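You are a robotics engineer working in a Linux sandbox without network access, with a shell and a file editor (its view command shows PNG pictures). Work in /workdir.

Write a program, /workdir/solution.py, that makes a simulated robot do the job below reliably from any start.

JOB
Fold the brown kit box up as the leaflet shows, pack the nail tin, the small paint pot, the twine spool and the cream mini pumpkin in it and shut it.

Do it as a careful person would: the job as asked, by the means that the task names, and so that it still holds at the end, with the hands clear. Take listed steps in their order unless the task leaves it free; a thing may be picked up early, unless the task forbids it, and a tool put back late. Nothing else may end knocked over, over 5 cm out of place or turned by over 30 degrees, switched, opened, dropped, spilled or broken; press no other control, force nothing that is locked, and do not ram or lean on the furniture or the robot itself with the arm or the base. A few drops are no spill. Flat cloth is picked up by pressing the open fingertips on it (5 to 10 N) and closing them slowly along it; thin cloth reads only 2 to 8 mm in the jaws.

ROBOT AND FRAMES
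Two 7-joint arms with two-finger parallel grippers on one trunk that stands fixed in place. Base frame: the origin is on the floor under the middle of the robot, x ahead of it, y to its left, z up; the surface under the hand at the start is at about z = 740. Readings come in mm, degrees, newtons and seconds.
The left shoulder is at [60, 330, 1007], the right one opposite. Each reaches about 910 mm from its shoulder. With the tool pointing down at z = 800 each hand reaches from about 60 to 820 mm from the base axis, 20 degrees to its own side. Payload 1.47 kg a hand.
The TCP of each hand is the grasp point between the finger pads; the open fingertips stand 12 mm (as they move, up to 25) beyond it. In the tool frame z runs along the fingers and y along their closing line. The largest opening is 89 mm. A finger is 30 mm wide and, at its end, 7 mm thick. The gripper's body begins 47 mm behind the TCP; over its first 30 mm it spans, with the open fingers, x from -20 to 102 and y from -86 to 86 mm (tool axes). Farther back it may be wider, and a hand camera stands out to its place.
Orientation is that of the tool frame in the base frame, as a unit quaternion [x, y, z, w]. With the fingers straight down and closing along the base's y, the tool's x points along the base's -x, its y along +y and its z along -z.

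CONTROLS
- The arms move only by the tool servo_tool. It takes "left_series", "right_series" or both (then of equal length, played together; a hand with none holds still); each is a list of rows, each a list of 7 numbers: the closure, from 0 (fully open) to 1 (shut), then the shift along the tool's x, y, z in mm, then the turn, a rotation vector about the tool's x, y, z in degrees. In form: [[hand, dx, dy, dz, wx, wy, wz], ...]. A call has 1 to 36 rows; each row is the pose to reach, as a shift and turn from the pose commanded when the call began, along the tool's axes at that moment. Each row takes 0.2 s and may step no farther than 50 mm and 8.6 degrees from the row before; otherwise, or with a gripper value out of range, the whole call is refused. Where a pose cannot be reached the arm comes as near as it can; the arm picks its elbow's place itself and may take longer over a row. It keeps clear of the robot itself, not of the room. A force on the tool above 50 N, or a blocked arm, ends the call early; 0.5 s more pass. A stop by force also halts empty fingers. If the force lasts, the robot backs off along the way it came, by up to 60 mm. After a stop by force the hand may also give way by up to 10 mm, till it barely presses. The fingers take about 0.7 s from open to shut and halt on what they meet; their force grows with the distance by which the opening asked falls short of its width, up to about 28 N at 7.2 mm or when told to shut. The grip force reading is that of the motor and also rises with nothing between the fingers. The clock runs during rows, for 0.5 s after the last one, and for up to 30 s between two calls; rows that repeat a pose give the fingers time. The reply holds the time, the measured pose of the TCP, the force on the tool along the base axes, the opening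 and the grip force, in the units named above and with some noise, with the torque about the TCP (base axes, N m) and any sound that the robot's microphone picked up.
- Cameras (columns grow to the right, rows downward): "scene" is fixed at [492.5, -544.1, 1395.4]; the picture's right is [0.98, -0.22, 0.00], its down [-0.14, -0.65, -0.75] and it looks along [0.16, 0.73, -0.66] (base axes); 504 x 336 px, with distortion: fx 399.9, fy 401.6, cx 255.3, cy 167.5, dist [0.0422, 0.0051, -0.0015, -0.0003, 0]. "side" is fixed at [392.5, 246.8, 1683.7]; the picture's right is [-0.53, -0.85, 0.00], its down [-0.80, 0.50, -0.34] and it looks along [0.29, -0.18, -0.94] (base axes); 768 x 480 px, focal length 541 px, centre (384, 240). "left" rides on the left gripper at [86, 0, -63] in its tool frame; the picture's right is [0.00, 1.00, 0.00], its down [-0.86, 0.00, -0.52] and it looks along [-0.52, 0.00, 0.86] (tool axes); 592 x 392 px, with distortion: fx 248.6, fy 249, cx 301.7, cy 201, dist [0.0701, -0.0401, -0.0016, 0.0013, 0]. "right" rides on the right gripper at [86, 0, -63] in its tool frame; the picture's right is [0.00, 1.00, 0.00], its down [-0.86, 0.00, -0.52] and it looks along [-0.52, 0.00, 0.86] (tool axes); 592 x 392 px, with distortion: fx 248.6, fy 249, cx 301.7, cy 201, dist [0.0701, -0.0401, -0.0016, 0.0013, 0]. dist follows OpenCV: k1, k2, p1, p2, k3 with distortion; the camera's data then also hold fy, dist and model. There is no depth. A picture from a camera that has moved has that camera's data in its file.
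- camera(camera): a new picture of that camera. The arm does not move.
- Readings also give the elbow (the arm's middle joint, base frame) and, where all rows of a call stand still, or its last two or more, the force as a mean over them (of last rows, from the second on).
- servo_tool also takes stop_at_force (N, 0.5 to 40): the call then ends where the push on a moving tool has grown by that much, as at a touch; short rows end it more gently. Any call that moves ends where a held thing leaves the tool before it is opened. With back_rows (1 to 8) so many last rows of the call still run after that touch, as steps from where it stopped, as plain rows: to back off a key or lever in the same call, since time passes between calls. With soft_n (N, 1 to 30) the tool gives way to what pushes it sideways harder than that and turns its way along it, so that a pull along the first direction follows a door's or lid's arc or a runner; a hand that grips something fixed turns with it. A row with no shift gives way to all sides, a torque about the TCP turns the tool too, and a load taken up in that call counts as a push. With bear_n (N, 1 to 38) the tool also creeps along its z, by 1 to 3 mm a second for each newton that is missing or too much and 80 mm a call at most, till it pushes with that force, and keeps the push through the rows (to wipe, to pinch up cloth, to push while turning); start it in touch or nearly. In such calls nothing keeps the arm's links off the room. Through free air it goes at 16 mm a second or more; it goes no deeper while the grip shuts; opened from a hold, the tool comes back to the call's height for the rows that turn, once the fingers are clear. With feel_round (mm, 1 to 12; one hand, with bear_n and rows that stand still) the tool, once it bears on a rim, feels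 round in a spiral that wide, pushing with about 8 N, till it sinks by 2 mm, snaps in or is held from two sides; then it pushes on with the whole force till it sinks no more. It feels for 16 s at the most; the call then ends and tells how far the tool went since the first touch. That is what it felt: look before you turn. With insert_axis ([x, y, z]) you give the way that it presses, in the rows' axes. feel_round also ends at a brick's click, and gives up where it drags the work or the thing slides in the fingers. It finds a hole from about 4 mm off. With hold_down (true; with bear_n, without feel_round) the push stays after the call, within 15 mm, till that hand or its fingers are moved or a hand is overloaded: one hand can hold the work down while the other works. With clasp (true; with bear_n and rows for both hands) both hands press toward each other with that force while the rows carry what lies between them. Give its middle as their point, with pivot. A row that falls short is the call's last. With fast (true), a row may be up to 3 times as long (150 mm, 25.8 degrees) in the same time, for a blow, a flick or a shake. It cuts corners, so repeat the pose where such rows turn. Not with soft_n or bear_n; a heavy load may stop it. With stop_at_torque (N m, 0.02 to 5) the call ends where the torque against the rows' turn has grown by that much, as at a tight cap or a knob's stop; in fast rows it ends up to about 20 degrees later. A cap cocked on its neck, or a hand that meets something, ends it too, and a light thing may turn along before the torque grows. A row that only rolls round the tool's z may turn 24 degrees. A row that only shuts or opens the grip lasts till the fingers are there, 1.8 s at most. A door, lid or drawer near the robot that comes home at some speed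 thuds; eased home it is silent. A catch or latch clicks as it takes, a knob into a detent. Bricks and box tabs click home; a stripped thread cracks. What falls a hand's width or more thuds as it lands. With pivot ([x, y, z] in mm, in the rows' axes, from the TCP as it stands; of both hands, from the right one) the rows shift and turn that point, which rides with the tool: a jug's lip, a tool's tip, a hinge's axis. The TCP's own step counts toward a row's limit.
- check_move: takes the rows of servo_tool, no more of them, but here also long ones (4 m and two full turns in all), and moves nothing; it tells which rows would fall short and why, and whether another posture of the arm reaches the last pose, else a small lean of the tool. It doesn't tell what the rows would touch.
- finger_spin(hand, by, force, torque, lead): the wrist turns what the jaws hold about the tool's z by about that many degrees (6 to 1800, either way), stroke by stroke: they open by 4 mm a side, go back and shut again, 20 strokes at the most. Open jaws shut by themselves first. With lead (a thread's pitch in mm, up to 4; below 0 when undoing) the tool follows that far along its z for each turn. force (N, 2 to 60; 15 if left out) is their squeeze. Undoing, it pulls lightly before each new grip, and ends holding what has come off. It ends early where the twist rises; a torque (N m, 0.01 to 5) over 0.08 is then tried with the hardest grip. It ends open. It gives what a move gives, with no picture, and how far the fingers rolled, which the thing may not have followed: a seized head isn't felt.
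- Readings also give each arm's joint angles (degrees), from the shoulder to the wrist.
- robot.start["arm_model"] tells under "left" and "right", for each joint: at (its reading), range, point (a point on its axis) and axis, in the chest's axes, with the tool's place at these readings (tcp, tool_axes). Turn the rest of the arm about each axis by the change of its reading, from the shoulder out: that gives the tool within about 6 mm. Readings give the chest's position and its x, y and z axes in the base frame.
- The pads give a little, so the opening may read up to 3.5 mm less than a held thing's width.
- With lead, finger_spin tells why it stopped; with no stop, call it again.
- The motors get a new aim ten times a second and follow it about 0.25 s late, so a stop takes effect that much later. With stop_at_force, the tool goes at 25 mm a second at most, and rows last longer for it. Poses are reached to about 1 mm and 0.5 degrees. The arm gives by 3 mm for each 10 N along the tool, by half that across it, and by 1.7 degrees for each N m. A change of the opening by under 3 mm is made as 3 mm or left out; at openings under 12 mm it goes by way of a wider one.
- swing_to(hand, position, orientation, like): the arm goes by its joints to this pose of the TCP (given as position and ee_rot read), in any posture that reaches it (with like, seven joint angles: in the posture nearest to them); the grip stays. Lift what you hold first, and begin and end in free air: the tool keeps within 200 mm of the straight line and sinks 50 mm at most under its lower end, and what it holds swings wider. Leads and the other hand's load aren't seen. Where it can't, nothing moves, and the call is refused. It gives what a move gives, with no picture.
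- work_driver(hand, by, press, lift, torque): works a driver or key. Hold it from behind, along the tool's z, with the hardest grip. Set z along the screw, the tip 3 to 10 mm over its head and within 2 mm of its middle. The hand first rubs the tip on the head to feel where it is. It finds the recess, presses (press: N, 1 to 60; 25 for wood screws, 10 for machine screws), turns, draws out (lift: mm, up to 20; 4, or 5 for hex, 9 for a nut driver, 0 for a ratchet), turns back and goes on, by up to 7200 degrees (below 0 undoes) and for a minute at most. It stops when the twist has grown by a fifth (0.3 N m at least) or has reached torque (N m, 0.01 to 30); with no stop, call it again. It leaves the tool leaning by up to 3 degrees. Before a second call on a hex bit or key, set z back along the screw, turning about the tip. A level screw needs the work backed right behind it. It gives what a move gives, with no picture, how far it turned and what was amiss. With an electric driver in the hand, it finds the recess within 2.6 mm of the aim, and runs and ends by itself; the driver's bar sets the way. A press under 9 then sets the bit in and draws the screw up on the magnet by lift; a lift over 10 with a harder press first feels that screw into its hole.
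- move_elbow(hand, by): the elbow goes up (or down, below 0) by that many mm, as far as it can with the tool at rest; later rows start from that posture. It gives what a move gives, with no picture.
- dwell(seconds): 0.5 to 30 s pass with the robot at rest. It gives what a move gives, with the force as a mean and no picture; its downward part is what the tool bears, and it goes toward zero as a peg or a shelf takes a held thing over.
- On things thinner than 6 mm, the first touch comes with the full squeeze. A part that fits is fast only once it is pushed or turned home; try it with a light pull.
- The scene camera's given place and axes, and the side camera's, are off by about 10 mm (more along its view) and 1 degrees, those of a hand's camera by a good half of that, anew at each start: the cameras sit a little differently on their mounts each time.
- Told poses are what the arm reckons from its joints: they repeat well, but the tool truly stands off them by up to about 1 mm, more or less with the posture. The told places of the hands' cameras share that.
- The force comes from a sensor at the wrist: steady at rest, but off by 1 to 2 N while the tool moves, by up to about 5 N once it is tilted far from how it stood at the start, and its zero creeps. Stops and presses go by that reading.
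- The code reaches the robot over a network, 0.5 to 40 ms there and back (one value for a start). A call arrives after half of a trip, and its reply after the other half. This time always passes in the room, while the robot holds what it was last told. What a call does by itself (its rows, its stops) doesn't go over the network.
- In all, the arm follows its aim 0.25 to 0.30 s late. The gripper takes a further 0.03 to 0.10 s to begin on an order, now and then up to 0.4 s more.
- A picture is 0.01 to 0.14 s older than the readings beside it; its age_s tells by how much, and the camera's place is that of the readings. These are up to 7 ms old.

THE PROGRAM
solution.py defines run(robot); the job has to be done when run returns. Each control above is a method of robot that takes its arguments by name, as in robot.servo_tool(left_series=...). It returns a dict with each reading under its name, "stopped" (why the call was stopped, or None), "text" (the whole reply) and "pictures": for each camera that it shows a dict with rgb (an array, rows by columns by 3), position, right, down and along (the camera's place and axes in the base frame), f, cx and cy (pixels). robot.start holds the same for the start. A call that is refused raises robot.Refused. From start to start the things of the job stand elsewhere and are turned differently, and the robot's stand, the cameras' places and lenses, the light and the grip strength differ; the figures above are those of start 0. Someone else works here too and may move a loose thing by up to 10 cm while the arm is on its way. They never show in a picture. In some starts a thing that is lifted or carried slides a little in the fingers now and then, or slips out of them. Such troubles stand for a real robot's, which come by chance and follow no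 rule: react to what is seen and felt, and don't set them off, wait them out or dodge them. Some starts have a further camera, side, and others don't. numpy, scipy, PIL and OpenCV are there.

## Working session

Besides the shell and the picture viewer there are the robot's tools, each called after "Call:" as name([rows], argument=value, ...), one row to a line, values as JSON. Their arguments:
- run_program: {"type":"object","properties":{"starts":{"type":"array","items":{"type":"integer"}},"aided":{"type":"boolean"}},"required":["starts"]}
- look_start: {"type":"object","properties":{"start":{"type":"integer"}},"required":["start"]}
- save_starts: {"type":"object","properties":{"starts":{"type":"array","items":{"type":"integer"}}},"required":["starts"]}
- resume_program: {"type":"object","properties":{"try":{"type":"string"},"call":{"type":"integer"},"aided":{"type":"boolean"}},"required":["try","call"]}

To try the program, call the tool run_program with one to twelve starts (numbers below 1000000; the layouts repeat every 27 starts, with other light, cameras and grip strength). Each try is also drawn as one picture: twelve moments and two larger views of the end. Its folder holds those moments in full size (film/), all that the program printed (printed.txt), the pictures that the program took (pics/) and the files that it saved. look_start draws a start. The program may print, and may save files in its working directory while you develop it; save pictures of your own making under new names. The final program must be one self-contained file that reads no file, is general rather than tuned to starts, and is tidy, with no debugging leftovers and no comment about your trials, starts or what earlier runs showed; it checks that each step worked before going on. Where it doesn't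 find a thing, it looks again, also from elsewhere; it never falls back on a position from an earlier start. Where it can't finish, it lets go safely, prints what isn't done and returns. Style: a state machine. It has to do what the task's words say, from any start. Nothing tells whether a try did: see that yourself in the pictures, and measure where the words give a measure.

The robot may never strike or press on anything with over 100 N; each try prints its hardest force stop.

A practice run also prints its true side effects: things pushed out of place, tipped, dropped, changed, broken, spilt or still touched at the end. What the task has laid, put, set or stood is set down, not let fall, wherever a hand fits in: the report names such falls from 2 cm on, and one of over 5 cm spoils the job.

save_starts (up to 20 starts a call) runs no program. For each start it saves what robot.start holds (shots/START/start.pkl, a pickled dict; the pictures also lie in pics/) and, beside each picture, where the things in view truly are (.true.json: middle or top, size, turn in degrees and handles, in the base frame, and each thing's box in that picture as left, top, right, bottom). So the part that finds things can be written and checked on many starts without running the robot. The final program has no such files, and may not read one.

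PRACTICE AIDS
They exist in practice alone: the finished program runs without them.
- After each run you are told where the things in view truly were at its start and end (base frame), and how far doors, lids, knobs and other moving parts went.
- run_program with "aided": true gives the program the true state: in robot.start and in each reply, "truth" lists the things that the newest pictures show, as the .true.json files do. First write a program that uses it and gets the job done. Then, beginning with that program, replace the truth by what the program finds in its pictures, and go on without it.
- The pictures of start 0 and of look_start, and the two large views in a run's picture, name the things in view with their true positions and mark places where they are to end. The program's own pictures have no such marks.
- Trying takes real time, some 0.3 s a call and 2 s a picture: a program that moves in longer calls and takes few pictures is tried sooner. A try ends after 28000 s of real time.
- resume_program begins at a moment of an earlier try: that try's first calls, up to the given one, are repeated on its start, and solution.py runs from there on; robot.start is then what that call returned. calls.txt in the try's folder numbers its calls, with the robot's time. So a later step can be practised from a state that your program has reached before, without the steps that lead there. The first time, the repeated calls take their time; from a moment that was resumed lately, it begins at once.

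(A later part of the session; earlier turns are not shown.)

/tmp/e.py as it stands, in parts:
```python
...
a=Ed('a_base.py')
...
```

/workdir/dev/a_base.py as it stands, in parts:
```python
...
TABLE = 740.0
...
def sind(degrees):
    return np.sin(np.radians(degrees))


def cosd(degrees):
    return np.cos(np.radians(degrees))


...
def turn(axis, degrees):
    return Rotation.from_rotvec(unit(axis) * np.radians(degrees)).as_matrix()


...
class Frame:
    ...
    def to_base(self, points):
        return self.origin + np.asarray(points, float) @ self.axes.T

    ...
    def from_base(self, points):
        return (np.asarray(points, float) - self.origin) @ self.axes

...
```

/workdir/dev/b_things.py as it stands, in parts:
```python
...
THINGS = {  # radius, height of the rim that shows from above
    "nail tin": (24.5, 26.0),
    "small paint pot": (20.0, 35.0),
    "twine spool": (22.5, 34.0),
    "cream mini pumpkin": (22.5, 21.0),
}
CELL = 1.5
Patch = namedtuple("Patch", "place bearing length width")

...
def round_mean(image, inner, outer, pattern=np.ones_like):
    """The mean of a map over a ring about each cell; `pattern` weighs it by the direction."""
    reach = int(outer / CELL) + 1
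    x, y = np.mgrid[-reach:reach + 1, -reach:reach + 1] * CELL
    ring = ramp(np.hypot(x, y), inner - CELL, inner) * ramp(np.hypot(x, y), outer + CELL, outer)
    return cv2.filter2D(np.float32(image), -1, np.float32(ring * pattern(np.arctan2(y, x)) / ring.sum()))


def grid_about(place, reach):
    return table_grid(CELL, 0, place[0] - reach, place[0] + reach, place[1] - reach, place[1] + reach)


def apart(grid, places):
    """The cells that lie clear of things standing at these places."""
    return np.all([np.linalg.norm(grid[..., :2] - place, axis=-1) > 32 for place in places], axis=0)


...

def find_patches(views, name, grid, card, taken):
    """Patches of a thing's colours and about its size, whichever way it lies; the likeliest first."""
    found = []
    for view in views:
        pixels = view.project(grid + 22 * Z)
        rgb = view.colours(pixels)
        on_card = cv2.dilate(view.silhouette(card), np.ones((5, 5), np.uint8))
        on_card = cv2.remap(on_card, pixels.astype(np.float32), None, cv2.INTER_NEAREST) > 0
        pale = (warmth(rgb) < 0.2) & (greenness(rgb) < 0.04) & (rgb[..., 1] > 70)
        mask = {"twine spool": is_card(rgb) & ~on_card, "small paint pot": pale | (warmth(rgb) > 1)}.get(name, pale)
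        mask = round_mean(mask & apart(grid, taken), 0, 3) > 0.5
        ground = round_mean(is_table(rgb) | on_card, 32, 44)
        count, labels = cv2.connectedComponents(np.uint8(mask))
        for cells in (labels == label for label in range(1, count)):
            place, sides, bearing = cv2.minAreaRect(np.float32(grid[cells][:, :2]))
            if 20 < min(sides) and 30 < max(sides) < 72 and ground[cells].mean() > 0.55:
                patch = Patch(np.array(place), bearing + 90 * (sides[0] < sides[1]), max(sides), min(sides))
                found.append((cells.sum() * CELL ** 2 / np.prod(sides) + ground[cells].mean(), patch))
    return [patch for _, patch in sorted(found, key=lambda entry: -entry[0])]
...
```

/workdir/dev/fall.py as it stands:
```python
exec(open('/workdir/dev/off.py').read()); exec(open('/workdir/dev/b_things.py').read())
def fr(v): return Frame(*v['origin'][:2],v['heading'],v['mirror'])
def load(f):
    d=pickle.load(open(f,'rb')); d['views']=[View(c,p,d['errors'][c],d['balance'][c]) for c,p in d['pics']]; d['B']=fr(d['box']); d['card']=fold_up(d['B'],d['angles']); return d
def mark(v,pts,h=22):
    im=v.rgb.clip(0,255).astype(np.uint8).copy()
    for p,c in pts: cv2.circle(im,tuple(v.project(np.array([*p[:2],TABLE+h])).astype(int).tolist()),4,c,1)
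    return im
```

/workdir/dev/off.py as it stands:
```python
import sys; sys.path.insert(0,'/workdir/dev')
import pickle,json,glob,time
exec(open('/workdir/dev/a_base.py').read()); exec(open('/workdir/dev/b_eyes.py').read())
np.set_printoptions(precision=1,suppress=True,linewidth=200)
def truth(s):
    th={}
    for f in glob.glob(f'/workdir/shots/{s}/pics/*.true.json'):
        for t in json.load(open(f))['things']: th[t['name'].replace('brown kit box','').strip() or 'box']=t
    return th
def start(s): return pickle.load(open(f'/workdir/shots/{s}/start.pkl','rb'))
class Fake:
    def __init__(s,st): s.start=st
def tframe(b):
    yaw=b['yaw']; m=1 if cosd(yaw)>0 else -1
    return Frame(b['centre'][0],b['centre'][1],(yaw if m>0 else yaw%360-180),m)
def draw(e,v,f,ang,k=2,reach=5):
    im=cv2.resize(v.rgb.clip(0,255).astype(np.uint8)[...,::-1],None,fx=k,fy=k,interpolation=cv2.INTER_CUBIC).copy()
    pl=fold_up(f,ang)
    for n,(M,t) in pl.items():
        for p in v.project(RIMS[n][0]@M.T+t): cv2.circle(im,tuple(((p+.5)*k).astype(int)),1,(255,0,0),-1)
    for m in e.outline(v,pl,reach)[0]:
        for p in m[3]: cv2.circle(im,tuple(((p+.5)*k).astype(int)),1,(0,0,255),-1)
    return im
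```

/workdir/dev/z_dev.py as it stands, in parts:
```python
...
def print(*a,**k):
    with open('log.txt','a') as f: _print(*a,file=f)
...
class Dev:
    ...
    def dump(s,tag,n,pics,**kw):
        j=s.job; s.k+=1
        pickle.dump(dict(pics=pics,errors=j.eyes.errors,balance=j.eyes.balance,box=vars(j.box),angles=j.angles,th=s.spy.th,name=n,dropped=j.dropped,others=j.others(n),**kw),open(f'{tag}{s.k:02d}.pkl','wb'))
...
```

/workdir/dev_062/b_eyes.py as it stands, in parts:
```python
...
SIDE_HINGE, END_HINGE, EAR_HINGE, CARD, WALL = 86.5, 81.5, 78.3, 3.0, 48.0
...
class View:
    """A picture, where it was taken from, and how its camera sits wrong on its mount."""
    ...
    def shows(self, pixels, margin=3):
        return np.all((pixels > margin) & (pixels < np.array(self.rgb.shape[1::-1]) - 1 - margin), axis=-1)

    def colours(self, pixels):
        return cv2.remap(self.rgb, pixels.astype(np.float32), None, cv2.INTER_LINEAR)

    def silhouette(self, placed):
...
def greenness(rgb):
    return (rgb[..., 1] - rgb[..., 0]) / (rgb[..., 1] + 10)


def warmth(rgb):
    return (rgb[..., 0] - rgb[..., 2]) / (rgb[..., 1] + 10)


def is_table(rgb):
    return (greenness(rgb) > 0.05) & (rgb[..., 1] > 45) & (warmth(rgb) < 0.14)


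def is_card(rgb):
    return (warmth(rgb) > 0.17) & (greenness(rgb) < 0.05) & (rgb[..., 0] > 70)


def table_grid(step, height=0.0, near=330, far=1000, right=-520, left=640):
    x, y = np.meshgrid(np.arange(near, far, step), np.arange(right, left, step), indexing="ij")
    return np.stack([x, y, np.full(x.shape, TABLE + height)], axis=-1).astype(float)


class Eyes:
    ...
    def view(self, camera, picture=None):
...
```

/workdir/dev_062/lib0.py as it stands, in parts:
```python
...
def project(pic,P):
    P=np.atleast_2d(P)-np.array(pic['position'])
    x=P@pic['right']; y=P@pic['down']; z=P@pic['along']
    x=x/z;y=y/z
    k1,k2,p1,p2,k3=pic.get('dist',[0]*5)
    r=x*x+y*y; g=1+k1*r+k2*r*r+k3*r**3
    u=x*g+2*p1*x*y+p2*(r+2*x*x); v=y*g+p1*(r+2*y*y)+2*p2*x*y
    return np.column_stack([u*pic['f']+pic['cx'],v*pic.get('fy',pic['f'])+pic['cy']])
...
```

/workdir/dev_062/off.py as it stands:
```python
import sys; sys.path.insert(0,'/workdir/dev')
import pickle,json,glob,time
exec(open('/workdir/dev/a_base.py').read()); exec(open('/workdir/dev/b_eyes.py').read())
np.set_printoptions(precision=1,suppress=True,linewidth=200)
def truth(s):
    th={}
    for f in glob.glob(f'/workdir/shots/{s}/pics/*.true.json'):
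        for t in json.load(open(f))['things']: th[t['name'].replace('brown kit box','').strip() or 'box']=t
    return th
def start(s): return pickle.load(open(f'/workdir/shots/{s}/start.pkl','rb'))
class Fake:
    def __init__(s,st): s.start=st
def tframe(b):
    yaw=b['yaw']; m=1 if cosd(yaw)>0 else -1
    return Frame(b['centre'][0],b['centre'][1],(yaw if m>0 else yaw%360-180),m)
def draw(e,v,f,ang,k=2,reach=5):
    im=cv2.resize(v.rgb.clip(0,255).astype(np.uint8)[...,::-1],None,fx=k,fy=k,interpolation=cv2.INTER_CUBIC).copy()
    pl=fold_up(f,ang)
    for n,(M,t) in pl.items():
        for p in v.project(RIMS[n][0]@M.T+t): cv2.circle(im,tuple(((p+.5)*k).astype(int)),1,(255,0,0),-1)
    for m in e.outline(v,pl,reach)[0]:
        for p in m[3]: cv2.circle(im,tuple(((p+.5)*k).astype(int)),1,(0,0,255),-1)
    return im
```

```bash
cd /workdir; cat > /tmp/s1.py <<'E'
exec(open('/workdir/dev/fall.py').read())
def cases(name,pat='runs/06[46]_start*'):
    for run in sorted(glob.glob(pat)):
        seen=set(); fs=sorted(glob.glob(run+'/rough*.pkl')+glob.glob(run+'/above*.pkl'),key=lambda f:int(re.findall(r'\d+',f)[-1])); rough=None
        for f in fs:
            d=load(f)
            if d['name']!=name: continue
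            if 'rough' in f: rough=d; continue
            t=d['th'][name]; p=np.array(t['centre'][:2]); uv=d['B'].from_base((*p,0))[:2]
            if abs(uv[0])>90 or uv[1]<-90 or np.linalg.norm(d['place']-p)>26: continue
            key=(tuple((p/10).round()),t['tilt']>45)
            if key in seen: continue
            seen.add(key); yield f,rough,d,t,p,uv
if __name__=='__main__':
  ims=[]
  for f,rough,d,t,p,uv in cases('twine spool'):
    print(f,uv,t['tilt'])
    g=table_grid(.8,22,p[0]-64,p[0]+64,p[1]-64,p[1]+64)
    ims.append(np.hstack([v.colours(v.project(g)).clip(0,255).astype(np.uint8)[:160,:160] for v in d['views']+rough['views'][:2]]))
  ims+=[ims[0]*0]*(-len(ims)%3)
  cv2.imwrite('pics/a.png',np.vstack([np.hstack(ims[i:i+3]) for i in range(0,len(ims),3)])[...,::-1])
E
python3 /tmp/s1.py | cut -c6-
```

```text
064_start54/above29.pkl [-21.  -14.1] 90
064_start59/above43.pkl [-6.4 63.1] 90
066_start30/above24.pkl [33.3  5.6] 0
066_start30/above47.pkl [62.2 18.8] 0
066_start31/above30.pkl [ 26.3 -16.2] 90
066_start31/above36.pkl [41.9  4.4] 90
066_start31/above40.pkl [-10.8 -42.3] 90
066_start32/above36.pkl [  8.1 -26.8] 90
066_start32/above44.pkl [-8.4  6.8] 90
066_start33/above24.pkl [64.2 49.9] 90
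066_start33/above28.pkl [ 58.4 -51.7] 90
066_start36/above23.pkl [46.1 32.7] 90
066_start36/above27.pkl [46.9 31.8] 90
066_start36/above39.pkl [ 33.3 175.6] 89
066_start37/above48.pkl [  6.2 -29.6] 91
066_start38/above25.pkl [ 24.9 -49. ] 0
066_start38/above31.pkl [ 25.4 -49.2] 0
```

View /workdir/pics/a.png

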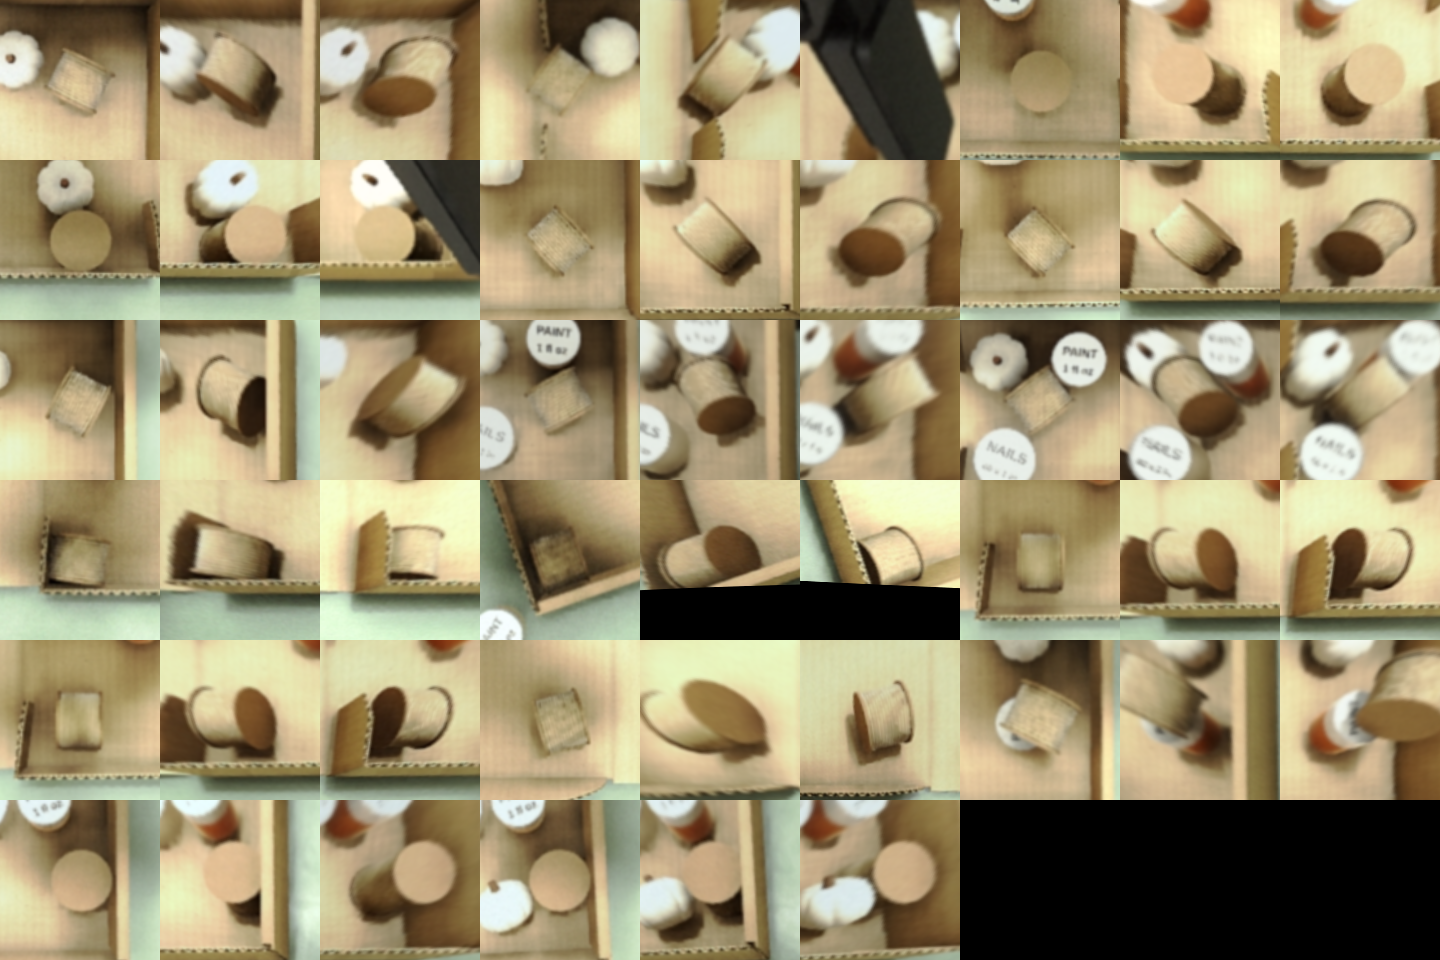

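```bash
cd /workdir; cat > /tmp/lie.py <<'E'
P=dict(eps=.0004,blur=.8,dil=1,warm=1.,rl=2.)
def edge_map(view):
    dy, dx = np.gradient(np.dstack([np.log(view.rgb[..., 1] + 15), P['warm']*warmth(view.rgb)]), axis=(0, 1))
    s=(dx * dx + dy * dy).sum(axis=2)
    strongest = cv2.dilate(s, np.ones((P['dil'],)*2, np.uint8)) + P['eps']
    return cv2.GaussianBlur(np.dstack([(dx * dx - dy * dy).sum(axis=2), 2 * (dx * dy).sum(axis=2)]) / strongest[..., None], (0, 0), P['blur'])
def marks_px(view,middles,axis,radius=22.5,length=34):
    sight = view.position - middles
    side = np.cross(axis, sight)
    side /= np.linalg.norm(side, axis=-1, keepdims=True)
    top, front = np.cross(side, axis), np.sign(sight @ axis)[..., None] * axis
    marks = [(end * length / 2 * front + radius * (side * cosd(angle) + top * sind(angle)), top * cosd(angle) - side * sind(angle))
             for end, last in ((1, 360), (-1, 180)) for angle in range(15, last, 30)]
    marks += [(along * axis + end * (radius - P['rl']) * side, axis) for end in (-1, 1) for along in (-10, 0, 10)]
    out=[]
    for offset, tangent in marks:
        pixels = view.project(middles + offset)
        way = view.project(middles + offset + tangent) - pixels
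        slope = 2 * np.arctan2(way[..., 1], way[..., 0])
        out.append((pixels.astype(np.float32),np.cos(slope).astype(np.float16),np.sin(slope).astype(np.float16)))
    return out
def scores(e,mk):
    o=[]
    for px,c,s in mk:
        seen=cv2.remap(e,px,None,cv2.INTER_LINEAR); o.append(-(seen[...,0]*c+seen[...,1]*s))
    return np.array(o)
E
cat > /tmp/s2.py <<'E'
__name__='x'; exec(open('/tmp/s1.py').read()); exec(open('/tmp/lie.py').read())
axes=[Z]+[turn(Z,b)@U for b in range(0,180,15)]
variants=[dict(eps=e,blur=b,dil=d,warm=w) for e,b,d,w in [(.0004,.8,1,1),(.0001,.8,1,1),(.001,.8,1,1),(.0004,.5,1,1),(.0004,1.3,1,1),(.0004,.8,3,1),(.0004,.8,1,0),(.0001,.8,3,1),(.003,.8,1,1)]]
res=[]
for f,rough,d,t,p,uv in cases('twine spool'):
    if t['centre'][2]>780 or 'above27' in f or 'above31' in f: continue
    o=d['B'].to_base((0,0 if uv[1]<90 else 150,0)); g=table_grid(2.5,0,o[0]-70,o[0]+70,o[1]-75,o[1]+75); near=np.linalg.norm(g[...,:2]-p,axis=-1)
    vs=d['views']+rough['views'][:2]; M=np.zeros((len(variants),3,len(axes),*near.shape))
    for i,v in enumerate(vs):
        es=[]
        for q in variants: P.update(q); es.append(edge_map(v))
        for k,a in enumerate(axes):
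            mk=marks_px(v,g+(CARD+(17 if k==0 else 22.5))*Z,a)
            for n,e in enumerate(es): M[n,i,k]=scores(e,mk).mean(axis=0)
    res.append((f,M,near,t)); 
    m=M.mean(axis=1); print(f[9:],t['tilt'],' '.join(f"{x[:,near<6].max():.2f}/{x[:,near>14].max():.2f}" for x in m),'|',' '.join(f"{x[:,near<6].max():.2f}/{x[:,near>14].max():.2f}" for x in M[0]),flush=True)
pickle.dump(res,open('/tmp/res.pkl','wb'))
E
time python3 /tmp/s2.py
```

```text
start54/above29.pkl 90 0.55/0.43 0.58/0.46 0.51/0.39 0.59/0.44 0.49/0.41 0.30/0.23 0.51/0.37 0.31/0.24 0.44/0.33 | 0.44/0.58 0.50/0.54 0.72/0.57
start59/above43.pkl 90 0.34/0.60 0.37/0.63 0.31/0.57 0.35/0.62 0.31/0.57 0.18/0.33 0.31/0.53 0.19/0.34 0.27/0.50 | 0.37/0.69 0.62/0.55 0.20/0.72
start30/above24.pkl 0 0.45/0.63 0.51/0.67 0.39/0.59 0.48/0.64 0.40/0.60 0.27/0.34 0.42/0.54 0.29/0.34 0.32/0.51 | 0.25/0.77 0.57/0.66 0.55/0.55
start30/above47.pkl 0 0.44/0.47 0.47/0.49 0.40/0.44 0.47/0.48 0.39/0.44 0.23/0.25 0.40/0.37 0.23/0.25 0.34/0.38 | 0.37/0.73 0.47/0.58 0.59/0.42
start31/above30.pkl 90 0.58/0.51 0.61/0.55 0.54/0.46 0.61/0.52 0.53/0.48 0.31/0.27 0.54/0.47 0.32/0.28 0.47/0.38 | 0.39/0.53 0.74/0.53 0.74/0.56
start31/above36.pkl 90 0.62/0.54 0.65/0.58 0.59/0.49 0.66/0.55 0.55/0.51 0.37/0.29 0.59/0.49 0.37/0.30 0.53/0.40 | 0.44/0.55 0.68/0.55 0.75/0.57
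start31/above40.pkl 90 0.54/0.57 0.58/0.61 0.51/0.51 0.56/0.58 0.50/0.53 0.30/0.30 0.51/0.51 0.31/0.31 0.45/0.42 | 0.46/0.59 0.57/0.58 0.73/0.58
start32/above36.pkl 90 0.51/0.55 0.54/0.57 0.47/0.53 0.53/0.57 0.46/0.53 0.30/0.30 0.47/0.49 0.31/0.30 0.41/0.48 | 0.47/0.68 0.56/0.65 0.53/0.67
start32/above44.pkl 90 0.41/0.59 0.43/0.62 0.38/0.55 0.43/0.60 0.38/0.57 0.23/0.31 0.39/0.53 0.24/0.32 0.33/0.49 | 0.47/0.65 0.59/0.67 0.37/0.56
start33/above24.pkl 90 0.44/0.50 0.48/0.54 0.41/0.46 0.46/0.51 0.42/0.49 0.23/0.26 0.39/0.44 0.24/0.27 0.35/0.39 | 0.53/0.72 0.50/0.61 0.34/0.61
start33/above28.pkl 90 0.42/0.49 0.44/0.54 0.40/0.44 0.43/0.50 0.41/0.46 0.22/0.25 0.41/0.44 0.23/0.26 0.35/0.36 | 0.40/0.67 0.62/0.61 0.48/0.63
start36/above23.pkl 90 0.61/0.68 0.64/0.71 0.58/0.63 0.64/0.70 0.56/0.64 0.36/0.36 0.57/0.57 0.37/0.36 0.53/0.55 | 0.50/0.81 0.73/0.59 0.61/0.64
start36/above39.pkl 89 0.52/0.22 0.56/0.24 0.48/0.20 0.55/0.24 0.48/0.21 0.30/0.13 0.48/0.21 0.30/0.14 0.42/0.18 | 0.45/0.28 0.74/0.38 0.60/0.36
start38/above25.pkl 0 0.51/0.57 0.54/0.60 0.47/0.53 0.53/0.58 0.46/0.54 0.29/0.31 0.48/0.52 0.29/0.32 0.40/0.47 | 0.41/0.64 0.45/0.65 0.69/0.64
real	0m25.656s
user	0m24.603s
sys	0m0.981s
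```

```bash
cd /workdir; cat > /tmp/s3.py <<'E'
__name__='x'; exec(open('/tmp/s1.py').read())
res={r[0]:r for r in pickle.load(open('/tmp/res.pkl','rb'))}
for f,rough,d,t,p,uv in cases('twine spool'):
    if f not in res: continue
    _,M,near,_=res[f]
    o=d['B'].to_base((0,0 if uv[1]<90 else 150,0)); g=table_grid(2.5,0,o[0]-70,o[0]+70,o[1]-75,o[1]+75)
    vs=d['views']+rough['views'][:2]
    ok=np.all([np.linalg.norm(g[...,:2]-x['centre'][:2],axis=-1)>32 for n,x in d['th'].items() if n in THINGS and n!='twine spool'],axis=0)
    w=[cv2.blur(np.float32(is_card(v.colours(v.project(g+22*Z)))&(warmth(v.colours(v.project(g+22*Z)))>.3)),(9,9)) for v in vs]
    m=M.mean(axis=1)*ok
    k=np.unravel_index((m[3]*(near>14)).argmax(),m[3].shape)
    print(f[9:],t['tilt'],' '.join(f"{x[:,near<6].max():.2f}/{x[:,near>14].max():.2f}" for x in m),'|',k[0],d['B'].from_base(g[k[1:]])[:2].round(),f'{near[k[1:]]:.0f}',[round(float(x[k[1:]]),2) for x in w])
E
time python3 /tmp/s3.py
```

```text
start54/above29.pkl 90 0.55/0.22 0.58/0.24 0.51/0.19 0.59/0.23 0.49/0.21 0.30/0.14 0.51/0.22 0.31/0.14 0.44/0.17 | 5 [-64.  73.] 98 [1.0, 0.94, 1.0]
start59/above43.pkl 90 0.34/0.27 0.37/0.30 0.31/0.25 0.35/0.29 0.31/0.25 0.18/0.17 0.31/0.25 0.19/0.19 0.27/0.22 | 0 [70. 60.] 77 [0.74, 0.86, 0.79]
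start30/above24.pkl 0 0.45/0.25 0.51/0.28 0.39/0.23 0.48/0.26 0.40/0.23 0.27/0.13 0.42/0.23 0.29/0.15 0.32/0.19 | 5 [-55. -47.] 103 [0.46, 0.07, 0.98]
start30/above47.pkl 0 0.44/0.25 0.47/0.27 0.40/0.22 0.47/0.26 0.39/0.23 0.23/0.14 0.40/0.23 0.23/0.14 0.34/0.17 | 0 [70. 62.] 44 [1.0, 1.0, 0.19]
start31/above30.pkl 90 0.58/0.27 0.61/0.29 0.54/0.26 0.61/0.28 0.53/0.25 0.31/0.14 0.54/0.27 0.32/0.15 0.47/0.23 | 10 [  3. -40.] 34 [1.0, 0.81, 0.75]
start31/above36.pkl 90 0.62/0.25 0.65/0.29 0.59/0.22 0.66/0.28 0.55/0.22 0.37/0.14 0.59/0.23 0.37/0.15 0.53/0.18 | 10 [53. -5.] 14 [0.65, 0.81, 0.8]
start31/above40.pkl 90 0.54/0.26 0.58/0.28 0.51/0.24 0.56/0.28 0.50/0.24 0.30/0.14 0.51/0.24 0.31/0.15 0.45/0.21 | 7 [ -5. -65.] 24 [0.99, 0.47, 0.95]
start32/above36.pkl 90 0.51/0.28 0.54/0.29 0.47/0.25 0.53/0.29 0.46/0.26 0.30/0.14 0.47/0.25 0.31/0.15 0.41/0.21 | 9 [-59. -51.] 72 [0.02, 0.23, 0.06]
start32/above44.pkl 90 0.41/0.27 0.43/0.29 0.38/0.24 0.43/0.27 0.38/0.25 0.23/0.16 0.39/0.23 0.24/0.17 0.33/0.21 | 9 [-57. -51.] 75 [0.72, 0.26, 0.01]
start33/above24.pkl 90 0.44/0.33 0.48/0.34 0.41/0.31 0.46/0.34 0.42/0.31 0.23/0.17 0.39/0.33 0.24/0.18 0.35/0.27 | 1 [63. 65.] 15 [0.8, 0.75, 0.98]
start33/above28.pkl 90 0.42/0.26 0.44/0.29 0.40/0.23 0.43/0.27 0.41/0.24 0.22/0.15 0.41/0.26 0.23/0.16 0.35/0.18 | 2 [ 37. -54.] 22 [1.0, 0.81, 0.38]
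start36/above23.pkl 90 0.61/0.27 0.64/0.31 0.58/0.25 0.64/0.29 0.56/0.25 0.36/0.15 0.57/0.27 0.37/0.16 0.53/0.23 | 7 [47. 68.] 35 [0.96, 0.91, 1.0]
start36/above39.pkl 89 0.52/0.22 0.56/0.24 0.48/0.20 0.55/0.24 0.48/0.21 0.30/0.13 0.48/0.21 0.30/0.14 0.42/0.18 | 8 [ 42. 208.] 33 [1.0, 0.94, 0.44]
start38/above25.pkl 0 0.51/0.25 0.54/0.28 0.47/0.23 0.53/0.25 0.46/0.23 0.29/0.13 0.48/0.22 0.29/0.14 0.40/0.20 | 8 [-55. -55.] 80 [0.9, 0.35, 0.27]
real	0m5.889s
user	0m4.898s
sys	0m0.948s
```

```bash
cd /workdir; cat > /tmp/f.py <<'E'
exec(open('/workdir/dev/off.py').read())
import cv2
ims=[]
for f in ('runs/065_start64/pics/347_left','runs/065_start64/pics/283_right'):
    j=json.load(open(f+'.json')); j['rgb']=cv2.imread(f+'.png')[...,::-1]
    v=View('x',j,np.zeros(6),1)
    # tool frame from the camera's mount
    Rc=np.column_stack([[0,1,0],[-.857,0,-.515],[-.515,0,.857]]); T=v.axes@Rc.T; o=v.position-T@np.array([86,0,-63])
    y,z=np.meshgrid(np.arange(0,100,.2),np.arange(30,-70,-.2))
    im=v.colours(v.project(o+np.stack([np.full(y.shape,15.),y,z],-1)@T.T)); im=((im/255)**.5*255).clip(0,255).astype(np.uint8)
    for k in range(0,500,50): im[k,::4]=(255,0,0); im[::4,k]=(255,0,0)
    ims.append(im)
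cv2.imwrite('pics/a.png',np.hstack(ims)[...,::-1])
E
python3 /tmp/f.py
```

```text
(no output)
```

View /workdir/pics/a.png

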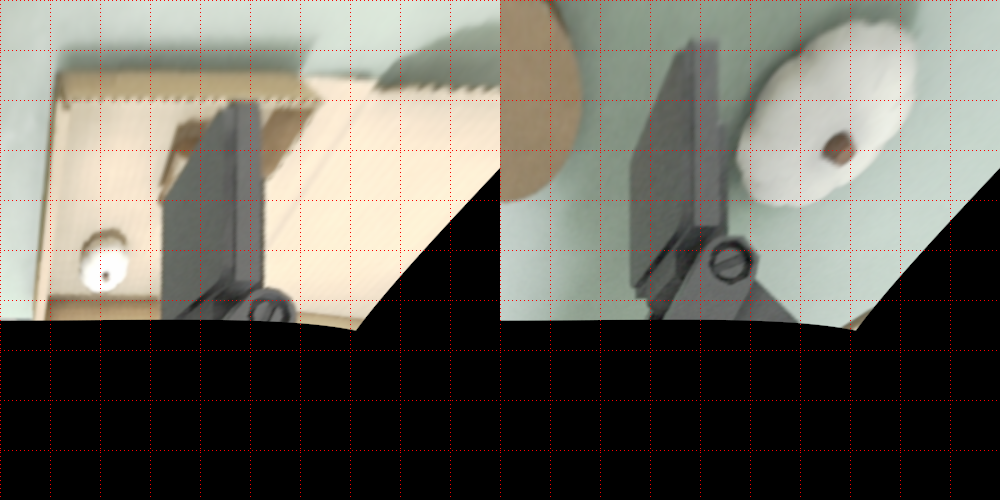

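```bash
cd /workdir; mkdir -p dev_066; cp dev/*.py dev_066/; python3 - <<'E'
s=open('dev/b_things.py').read()
a=s.index('def find_patches'); 
s=s[:a]+'''def edge_map(view):
    """The edges in a picture, each as the cosine and sine of twice its normal's angle."""
    dy, dx = np.gradient(np.dstack([np.log(view.rgb[..., 1] + 15), warmth(view.rgb)]), axis=(0, 1))
    edges = np.dstack([(dx * dx - dy * dy).sum(axis=2), 2 * (dx * dy).sum(axis=2)])
    return cv2.GaussianBlur(edges / ((dx * dx + dy * dy).sum(axis=2, keepdims=True) + 0.0004), (0, 0), 0.6)


def outline_fit(view, edges, name, middles, axis):
    """How well a picture's edges fit the thing's outline, as a cylinder about this axis, at each of these middles."""
    radius, length = THINGS[name]
    sight = view.position - middles
    side = np.cross(axis, sight)
    side /= np.linalg.norm(side, axis=1, keepdims=True)
    top, front = np.cross(side, axis), np.sign(sight @ axis)[:, None] * axis
    marks = [(end * length / 2 * front + radius * (side * cosd(angle) + top * sind(angle)), top * cosd(angle) - side * sind(angle))
             for end, last in ((1, 360), (-1, 180)) for angle in range(15, last, 30)]
    marks += [(along * length * front + end * (radius - 2) * side, front) for end in (-1, 1) for along in (-0.3, 0, 0.3)]
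    offsets, tangents = np.array(marks).swapaxes(0, 1)
    pixels = view.project(middles + offsets)
    way = view.project(middles + offsets + tangents) - pixels
    slope = 2 * np.arctan2(way[..., 1], way[..., 0])
    seen = cv2.remap(edges, pixels.astype(np.float32), None, cv2.INTER_LINEAR)
    return -np.mean(seen[..., 0] * np.cos(slope) + seen[..., 1] * np.sin(slope), axis=0)


def in_sight(view, points):
    """Which points the picture shows, clear of its border and of the black fingers."""
    pixels = view.project(points)
    return view.shows(pixels, 15) & (view.colours(pixels.reshape(-1, *pixels.shape[-2:]))[..., 0] > 55)


def likely_cells(views, name, card, taken):
    """The cells of the table that show a thing's colours and have the table or the card about them."""
    grid, votes, seen = table_grid(CELL, 0, 390, 960, -440, 560), 0, 0
    for view in views:
        pixels = view.project(grid + 22 * Z)
        rgb, shown = view.colours(pixels), in_sight(view, grid + 22 * Z)
        on_card = cv2.remap(view.silhouette(card), pixels.astype(np.float32), None, cv2.INTER_NEAREST) > 0
        pale = (warmth(rgb) < 0.36) & (greenness(rgb) < 0.04)
        coloured = {"twine spool": is_card(rgb), "small paint pot": pale | (warmth(rgb) > 1)}.get(name, pale)
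        votes += shown & (round_mean(coloured, 0, 12) > 0.5) & (round_mean(is_table(rgb) | on_card, 34, 46) > 0.5)
        seen += shown
    return grid[::2, ::2][((votes > 0.3 * seen) & apart(grid, taken))[::2, ::2]]


def find_fallen(views, name, feet, count=1):
    """The likeliest of these feet for a thing that may stand or lie, best first. An upright one has no bearing."""
    radius, length = THINGS[name]
    bearings, edges, fits = [None, *range(0, 180, 15)], [edge_map(view) for view in views], []
    for bearing in bearings:
        axis, middles = (Z, feet + length / 2 * Z) if bearing is None else (turn(Z, bearing) @ U, feet + radius * Z)
        shown = np.array([in_sight(view, middles)[0] for view in views])
        scores = [outline_fit(view, edge, name, middles, axis) for view, edge in zip(views, edges)]
        fits.append((scores * shown).sum(axis=0) / (shown.sum(axis=0) + 0.3))
    fits, found = np.array(fits), []
    for _ in range(count):
        way, cell = np.unravel_index(fits.argmax(), fits.shape)
        found.append(Fall(fits[way, cell], feet[cell, :2], feet[cell, 2] - TABLE, bearings[way]))
        fits[:, np.linalg.norm((feet - feet[cell])[:, :2], axis=1) < 30] = 0
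    return found
DBG={}  #dev
'''
s=s.replace('Patch = namedtuple("Patch", "place bearing length width")','Fall = namedtuple("Fall", "score place level bearing")')
open('dev/b_things.py','w').write(s)
E
cat > /tmp/s4.py <<'E'
exec(open('/workdir/dev/fall.py').read())
def cases(pat='runs/06[46]_start*'):
    for run in sorted(glob.glob(pat)):
        seen=set(); fs=sorted(glob.glob(run+'/rough*.pkl')+glob.glob(run+'/above*.pkl'),key=lambda f:int(re.findall(r'\d+',f)[-1])); rough=None
        for f in fs:
            d=pickle.load(open(f,'rb')); name=d['name']
            if 'rough' in f: rough=f; continue
            t=d['th'][name]; p=np.array(t['centre'][:2])
            if np.linalg.norm(d['place']-p)>26 or t['centre'][2]>820 or t['centre'][2]<700: continue
            key=(name,tuple((p/16).round()),t['tilt']>45)
            if key in seen: continue
            seen.add(key); yield f,name,load(rough),load(f),t,p
def others(d,name): return [np.array(x['centre'][:2]) for n,x in d['th'].items() if n in THINGS and n!=name]
if __name__=='__main__':
  for i,(f,name,rough,d,t,p) in enumerate(cases()):
    if i%2!=int(sys.argv[1]): continue
    t0=time.time(); uv=d['B'].from_base((*p,0))[:2]
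    cells=likely_cells(rough['views'],name,d['card'],others(d,name))
    if not len(cells): print(f,name,'NO CELLS'); continue
    c=find_fallen(rough['views'],name,np.concatenate([cells+2*Z,cells+26*Z]),3); t1=time.time()-t0
    e=[np.linalg.norm(x.place-p) for x in c]; k=int(np.argmin(e))
    g=grid_about(c[k].place if e[k]<15 else p,10).reshape(-1,3)
    r=find_fallen(rough['views']+d['views'],name,np.concatenate([g+h*Z for h in range(0,43,3)]))[0]
    print(f[9:-4].replace('start','').replace('above',''),name[-4:],uv.round().astype(int),f"t{t['tilt']} z{t['centre'][2]-740:.0f} y{(t['yaw']+90)%180:.0f}",f'n{len(cells)} {t1:.0f}s',' '.join(f'{x.score:.2f}@{y:.0f}' for x,y in zip(c,e)),f'| {r.score:.2f} e{np.linalg.norm(r.place-p):.1f} L{r.level:.0f} b{r.bearing}',flush=True)
E
(OMP_NUM_THREADS=1 python3 /tmp/s4.py 0 > /tmp/o0 2>&1 & OMP_NUM_THREADS=1 python3 /tmp/s4.py 1 > /tmp/o1 2>&1; wait); cat /tmp/o0 /tmp/o1 | sort -k2,2 -k1,1
```

```text
54/36  pot [166   4] t0 z18 y172 n7008 5s 0.59@2 0.34@417 0.31@268 | 0.59 e1.4 L0 bNone
54/76  pot [167   9] t0 z18 y172 n6620 4s 0.61@1 0.32@92 0.32@309 | 0.58 e1.0 L3 bNone
55/21  pot [124 -30] t0 z18 y16 n9228 6s 0.47@549 0.35@580 0.34@608 | 0.60 e0.7 L0 bNone
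56/42  pot [206   2] t0 z18 y115 n8187 6s 0.55@1 0.31@138 0.29@128 | 0.62 e1.0 L0 bNone
58/35  pot [133  -6] t0 z18 y144 n7851 6s 0.56@1 0.31@77 0.28@83 | 0.61 e1.4 L0 bNone
59/27  pot [264 130] t0 z18 y103 n7714 6s 0.48@590 0.43@563 0.32@226 | 0.59 e1.1 L0 bNone
60/47  pot [180 118] t0 z18 y69 n7658 5s 0.61@2 0.35@311 0.32@144 | 0.63 e1.8 L0 bNone
61/29  pot [17 38] t0 z21 y179 n7723 6s 0.46@476 0.42@3 0.40@150 | 0.47 e1.0 L3 bNone
63/21  pot [165 -61] t0 z18 y0 n7791 5s 0.54@3 0.30@94 0.29@310 | 0.56 e2.0 L0 bNone
30/30  tin [277 211] t0 z13 y66 n8376 6s 0.56@1 0.42@305 0.33@364 | 0.54 e2.1 L0 bNone
30/37  tin [189 197] t0 z13 y66 n8009 6s 0.62@2 0.37@296 0.32@299 | 0.59 e1.5 L0 bNone
54/45  tin [ 223 -155] t0 z13 y178 n6919 5s 0.56@2 0.28@255 0.27@207 | 0.53 e1.5 L0 bNone
55/27  tin [61  3] t0 z16 y98 n8779 6s 0.42@494 0.36@23 0.34@574 | 0.54 e1.1 L3 bNone
56/69  tin [ 34 -34] t0 z16 y56 n7521 7s 0.71@1 0.28@94 0.28@55 | 0.69 e0.7 L3 bNone
58/45  tin [194 -57] t0 z13 y16 n7646 6s 0.63@3 0.31@336 0.30@313 | 0.62 e1.4 L0 bNone
59/35  tin [145 -41] t0 z13 y38 n7150 5s 0.30@260 0.29@282 0.29@80 | 0.54 e0.7 L0 bNone
61/21  tin [ 251 -100] t0 z13 y110 n8540 7s 0.52@1 0.41@273 0.34@364 | 0.54 e1.8 L0 bNone
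63/45  tin [ 59 -26] t0 z16 y7 n7464 5s 0.55@1 0.28@90 0.27@210 | 0.54 e0.5 L3 bNone
<string>:89: RuntimeWarning: invalid value encountered in divide
30/49 pkin [18  7] t0 z21 y179 n7580 5s 0.46@511 0.38@592 0.35@571 | 0.38 e0.7 L9 bNone
31/21 pkin [-6 19] t69 z26 y57 n7476 5s 0.30@7 0.29@150 0.29@115 | 0.37 e4.6 L15 bNone
31/32 pkin [-40  35] t69 z26 y0 n7081 5s 0.38@3 0.33@84 0.32@106 | 0.38 e2.9 L3 bNone
32/24 pkin [ 1 32] t0 z21 y7 n7657 5s 0.52@3 0.29@120 0.28@119 | 0.50 e3.4 L6 bNone
36/47 pkin [55 35] t0 z21 y156 n6469 4s 0.38@2 0.36@185 0.28@225 | 0.45 e2.1 L9 bNone
37/24 pkin [-60 -23] t147 z20 y4 n8467 5s 0.44@5 0.33@313 0.29@139 | 0.47 e2.5 L9 bNone
38/33 pkin [40 -3] t69 z26 y25 n6794 4s 0.36@7 0.27@199 0.26@107 | 0.39 e3.6 L3 bNone
54/21 pkin [-17  -4] t0 z21 y84 n7420 5s 0.52@3 0.29@169 0.29@130 | 0.54 e1.1 L6 bNone
55/56 pkin [ 240 -150] t0 z18 y104 n6624 4s 0.47@638 0.40@733 0.30@348 | 0.57 e0.7 L0 bNone
55/66 pkin [36 29] t0 z21 y17 n6585 5s 0.50@1 0.46@479 0.40@561 | 0.49 e0.7 L3 bNone
56/35 pkin [ 6 31] t69 z26 y47 n7918 7s 0.29@13 0.28@72 0.27@167 | 0.35 e2.5 L12 bNone
58/21 pkin [126  65] t147 z17 y74 n7985 5s 0.57@1 0.27@48 0.27@237 | 0.56 e2.1 L3 bNone
59/21 pkin [338 -34] t147 z17 y127 n7898 6s 0.58@1 0.35@547 0.30@458 | 0.63 e1.0 L3 bNone
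60/22 pkin [-2 59] t147 z20 y5 n8120 5s 0.36@2 0.36@263 0.29@109 | 0.45 e2.1 L9 bNone
61/39 pkin [175 -70] t0 z18 y113 n7393 6s 0.62@2 0.47@293 0.41@389 | 0.59 e1.8 L0 bNone
63/39 pkin [118 -63] t90 z22 y179 n6464 4s 0.40@8 0.27@363 0.25@183 | 0.39 e8.7 L6 bNone
30/24 pool [33  6] t0 z20 y124 n12837 9s 0.54@551 0.43@1 0.41@506 | 0.44 e2.0 L3 bNone
30/47 pool [62 19] t0 z20 y109 n11662 7s 0.56@526 0.40@487 0.39@555 | 0.37 e0.7 L3 bNone
31/30 pool [ 26 -16] t90 z26 y133 n11176 7s 0.61@1 0.32@59 0.31@305 | 0.60 e0.5 L3 b135
31/36 pool [42  4] t90 z26 y134 n11087 9s 0.59@1 0.35@322 0.32@47 | 0.55 e1.5 L3 b135
31/40 pool [-11 -42] t90 z26 y62 n10985 7s 0.57@2 0.30@120 0.30@345 | 0.59 e2.1 L6 b60
32/36 pool [  8 -27] t90 z26 y29 n10954 8s 0.55@1 0.42@511 0.32@340 | 0.56 e2.0 L3 b30
32/44 pool [-8  7] t90 z26 y37 n10858 7s 0.45@523 0.41@553 0.38@1 | 0.40 e1.4 L3 b45
33/24 pool [64 50] t90 z26 y172 n11437 7s 0.35@4 0.33@302 0.30@206 | 0.39 e8.3 L12 b165
33/28 pool [ 58 -52] t90 z25 y109 n7108 5s 0.45@2 0.30@127 0.24@256 | 0.43 e2.5 L3 b105
36/23 pool [46 33] t90 z26 y89 n11412 7s 0.51@0 0.29@30 0.29@64 | 0.53 e0.7 L3 b90
36/39 pool [ 33 176] t89 z29 y105 n9808 7s 0.46@7 0.29@59 0.28@141 | 0.59 e1.4 L6 b105
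37/48 pool [  6 -30] t91 z60 y159 n10567 6s 0.35@66 0.34@80 0.33@103 | 0.52 e1.1 L39 b150
38/25 pool [ 25 -49] t0 z20 y111 n11549 7s 0.52@2 0.37@457 0.34@364 | 0.55 e1.0 L3 bNone
38/31 pool [ 25 -49] t0 z20 y114 n9829 6s 0.54@0 0.38@477 0.33@63 | nan e4.0 L0 bNone
54/29 pool [-21 -14] t90 z26 y154 n11212 9s 0.51@2 0.31@299 0.29@118 | 0.50 e1.1 L3 b150
55/39 pool [109  19] t90 z23 y172 n12320 8s 0.53@503 0.44@3 0.40@467 | 0.48 e2.5 L3 b0
56/21 pool [304  37] t0 z17 y57 n12102 11s 0.67@1 0.33@494 0.30@230 | 0.66 e0.7 L0 bNone
56/27 pool [324 -41] t0 z17 y62 n12063 8s 0.61@2 0.32@264 0.29@253 | 0.66 e1.0 L0 bNone
58/27 pool [134 -66] t90 z23 y176 n12130 8s 0.56@1 0.31@93 0.28@128 | 0.59 e1.1 L0 b0
58/37 pool [ 244 -203] t90 z23 y138 n9725 7s 0.55@2 0.33@405 0.28@307 | 0.60 e0.5 L0 b135
59/43 pool [-6 63] t90 z25 y54 n9292 7s 0.51@570 0.45@8 0.44@600 | 0.40 e1.1 L0 b60
59/49 pool [-8 65] t90 z25 y55 n11267 7s 0.50@1 0.47@572 0.42@603 | 0.52 e1.1 L3 b60
60/38 pool [271  -7] t0 z17 y79 n7524 5s 0.31@362 0.28@339 0.28@332 | 0.06 e10.8 L3 b30
60/49 pool [158 -16] t90 z23 y169 n9338 6s 0.58@1 0.34@221 0.34@246 | 0.58 e0.5 L0 b165
61/47 pool [147   9] t0 z17 y167 n10657 8s 0.57@1 0.51@401 0.40@369 | 0.62 e0.5 L0 bNone
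61/56 pool [162  68] t0 z17 y167 n12372 10s 0.62@2 0.50@456 0.41@486 | 0.65 e1.4 L0 bNone
63/29 pool [127 -18] t0 z17 y1 n8898 6s 0.59@1 0.31@199 0.28@225 | 0.61 e1.6 L0 bNone
```

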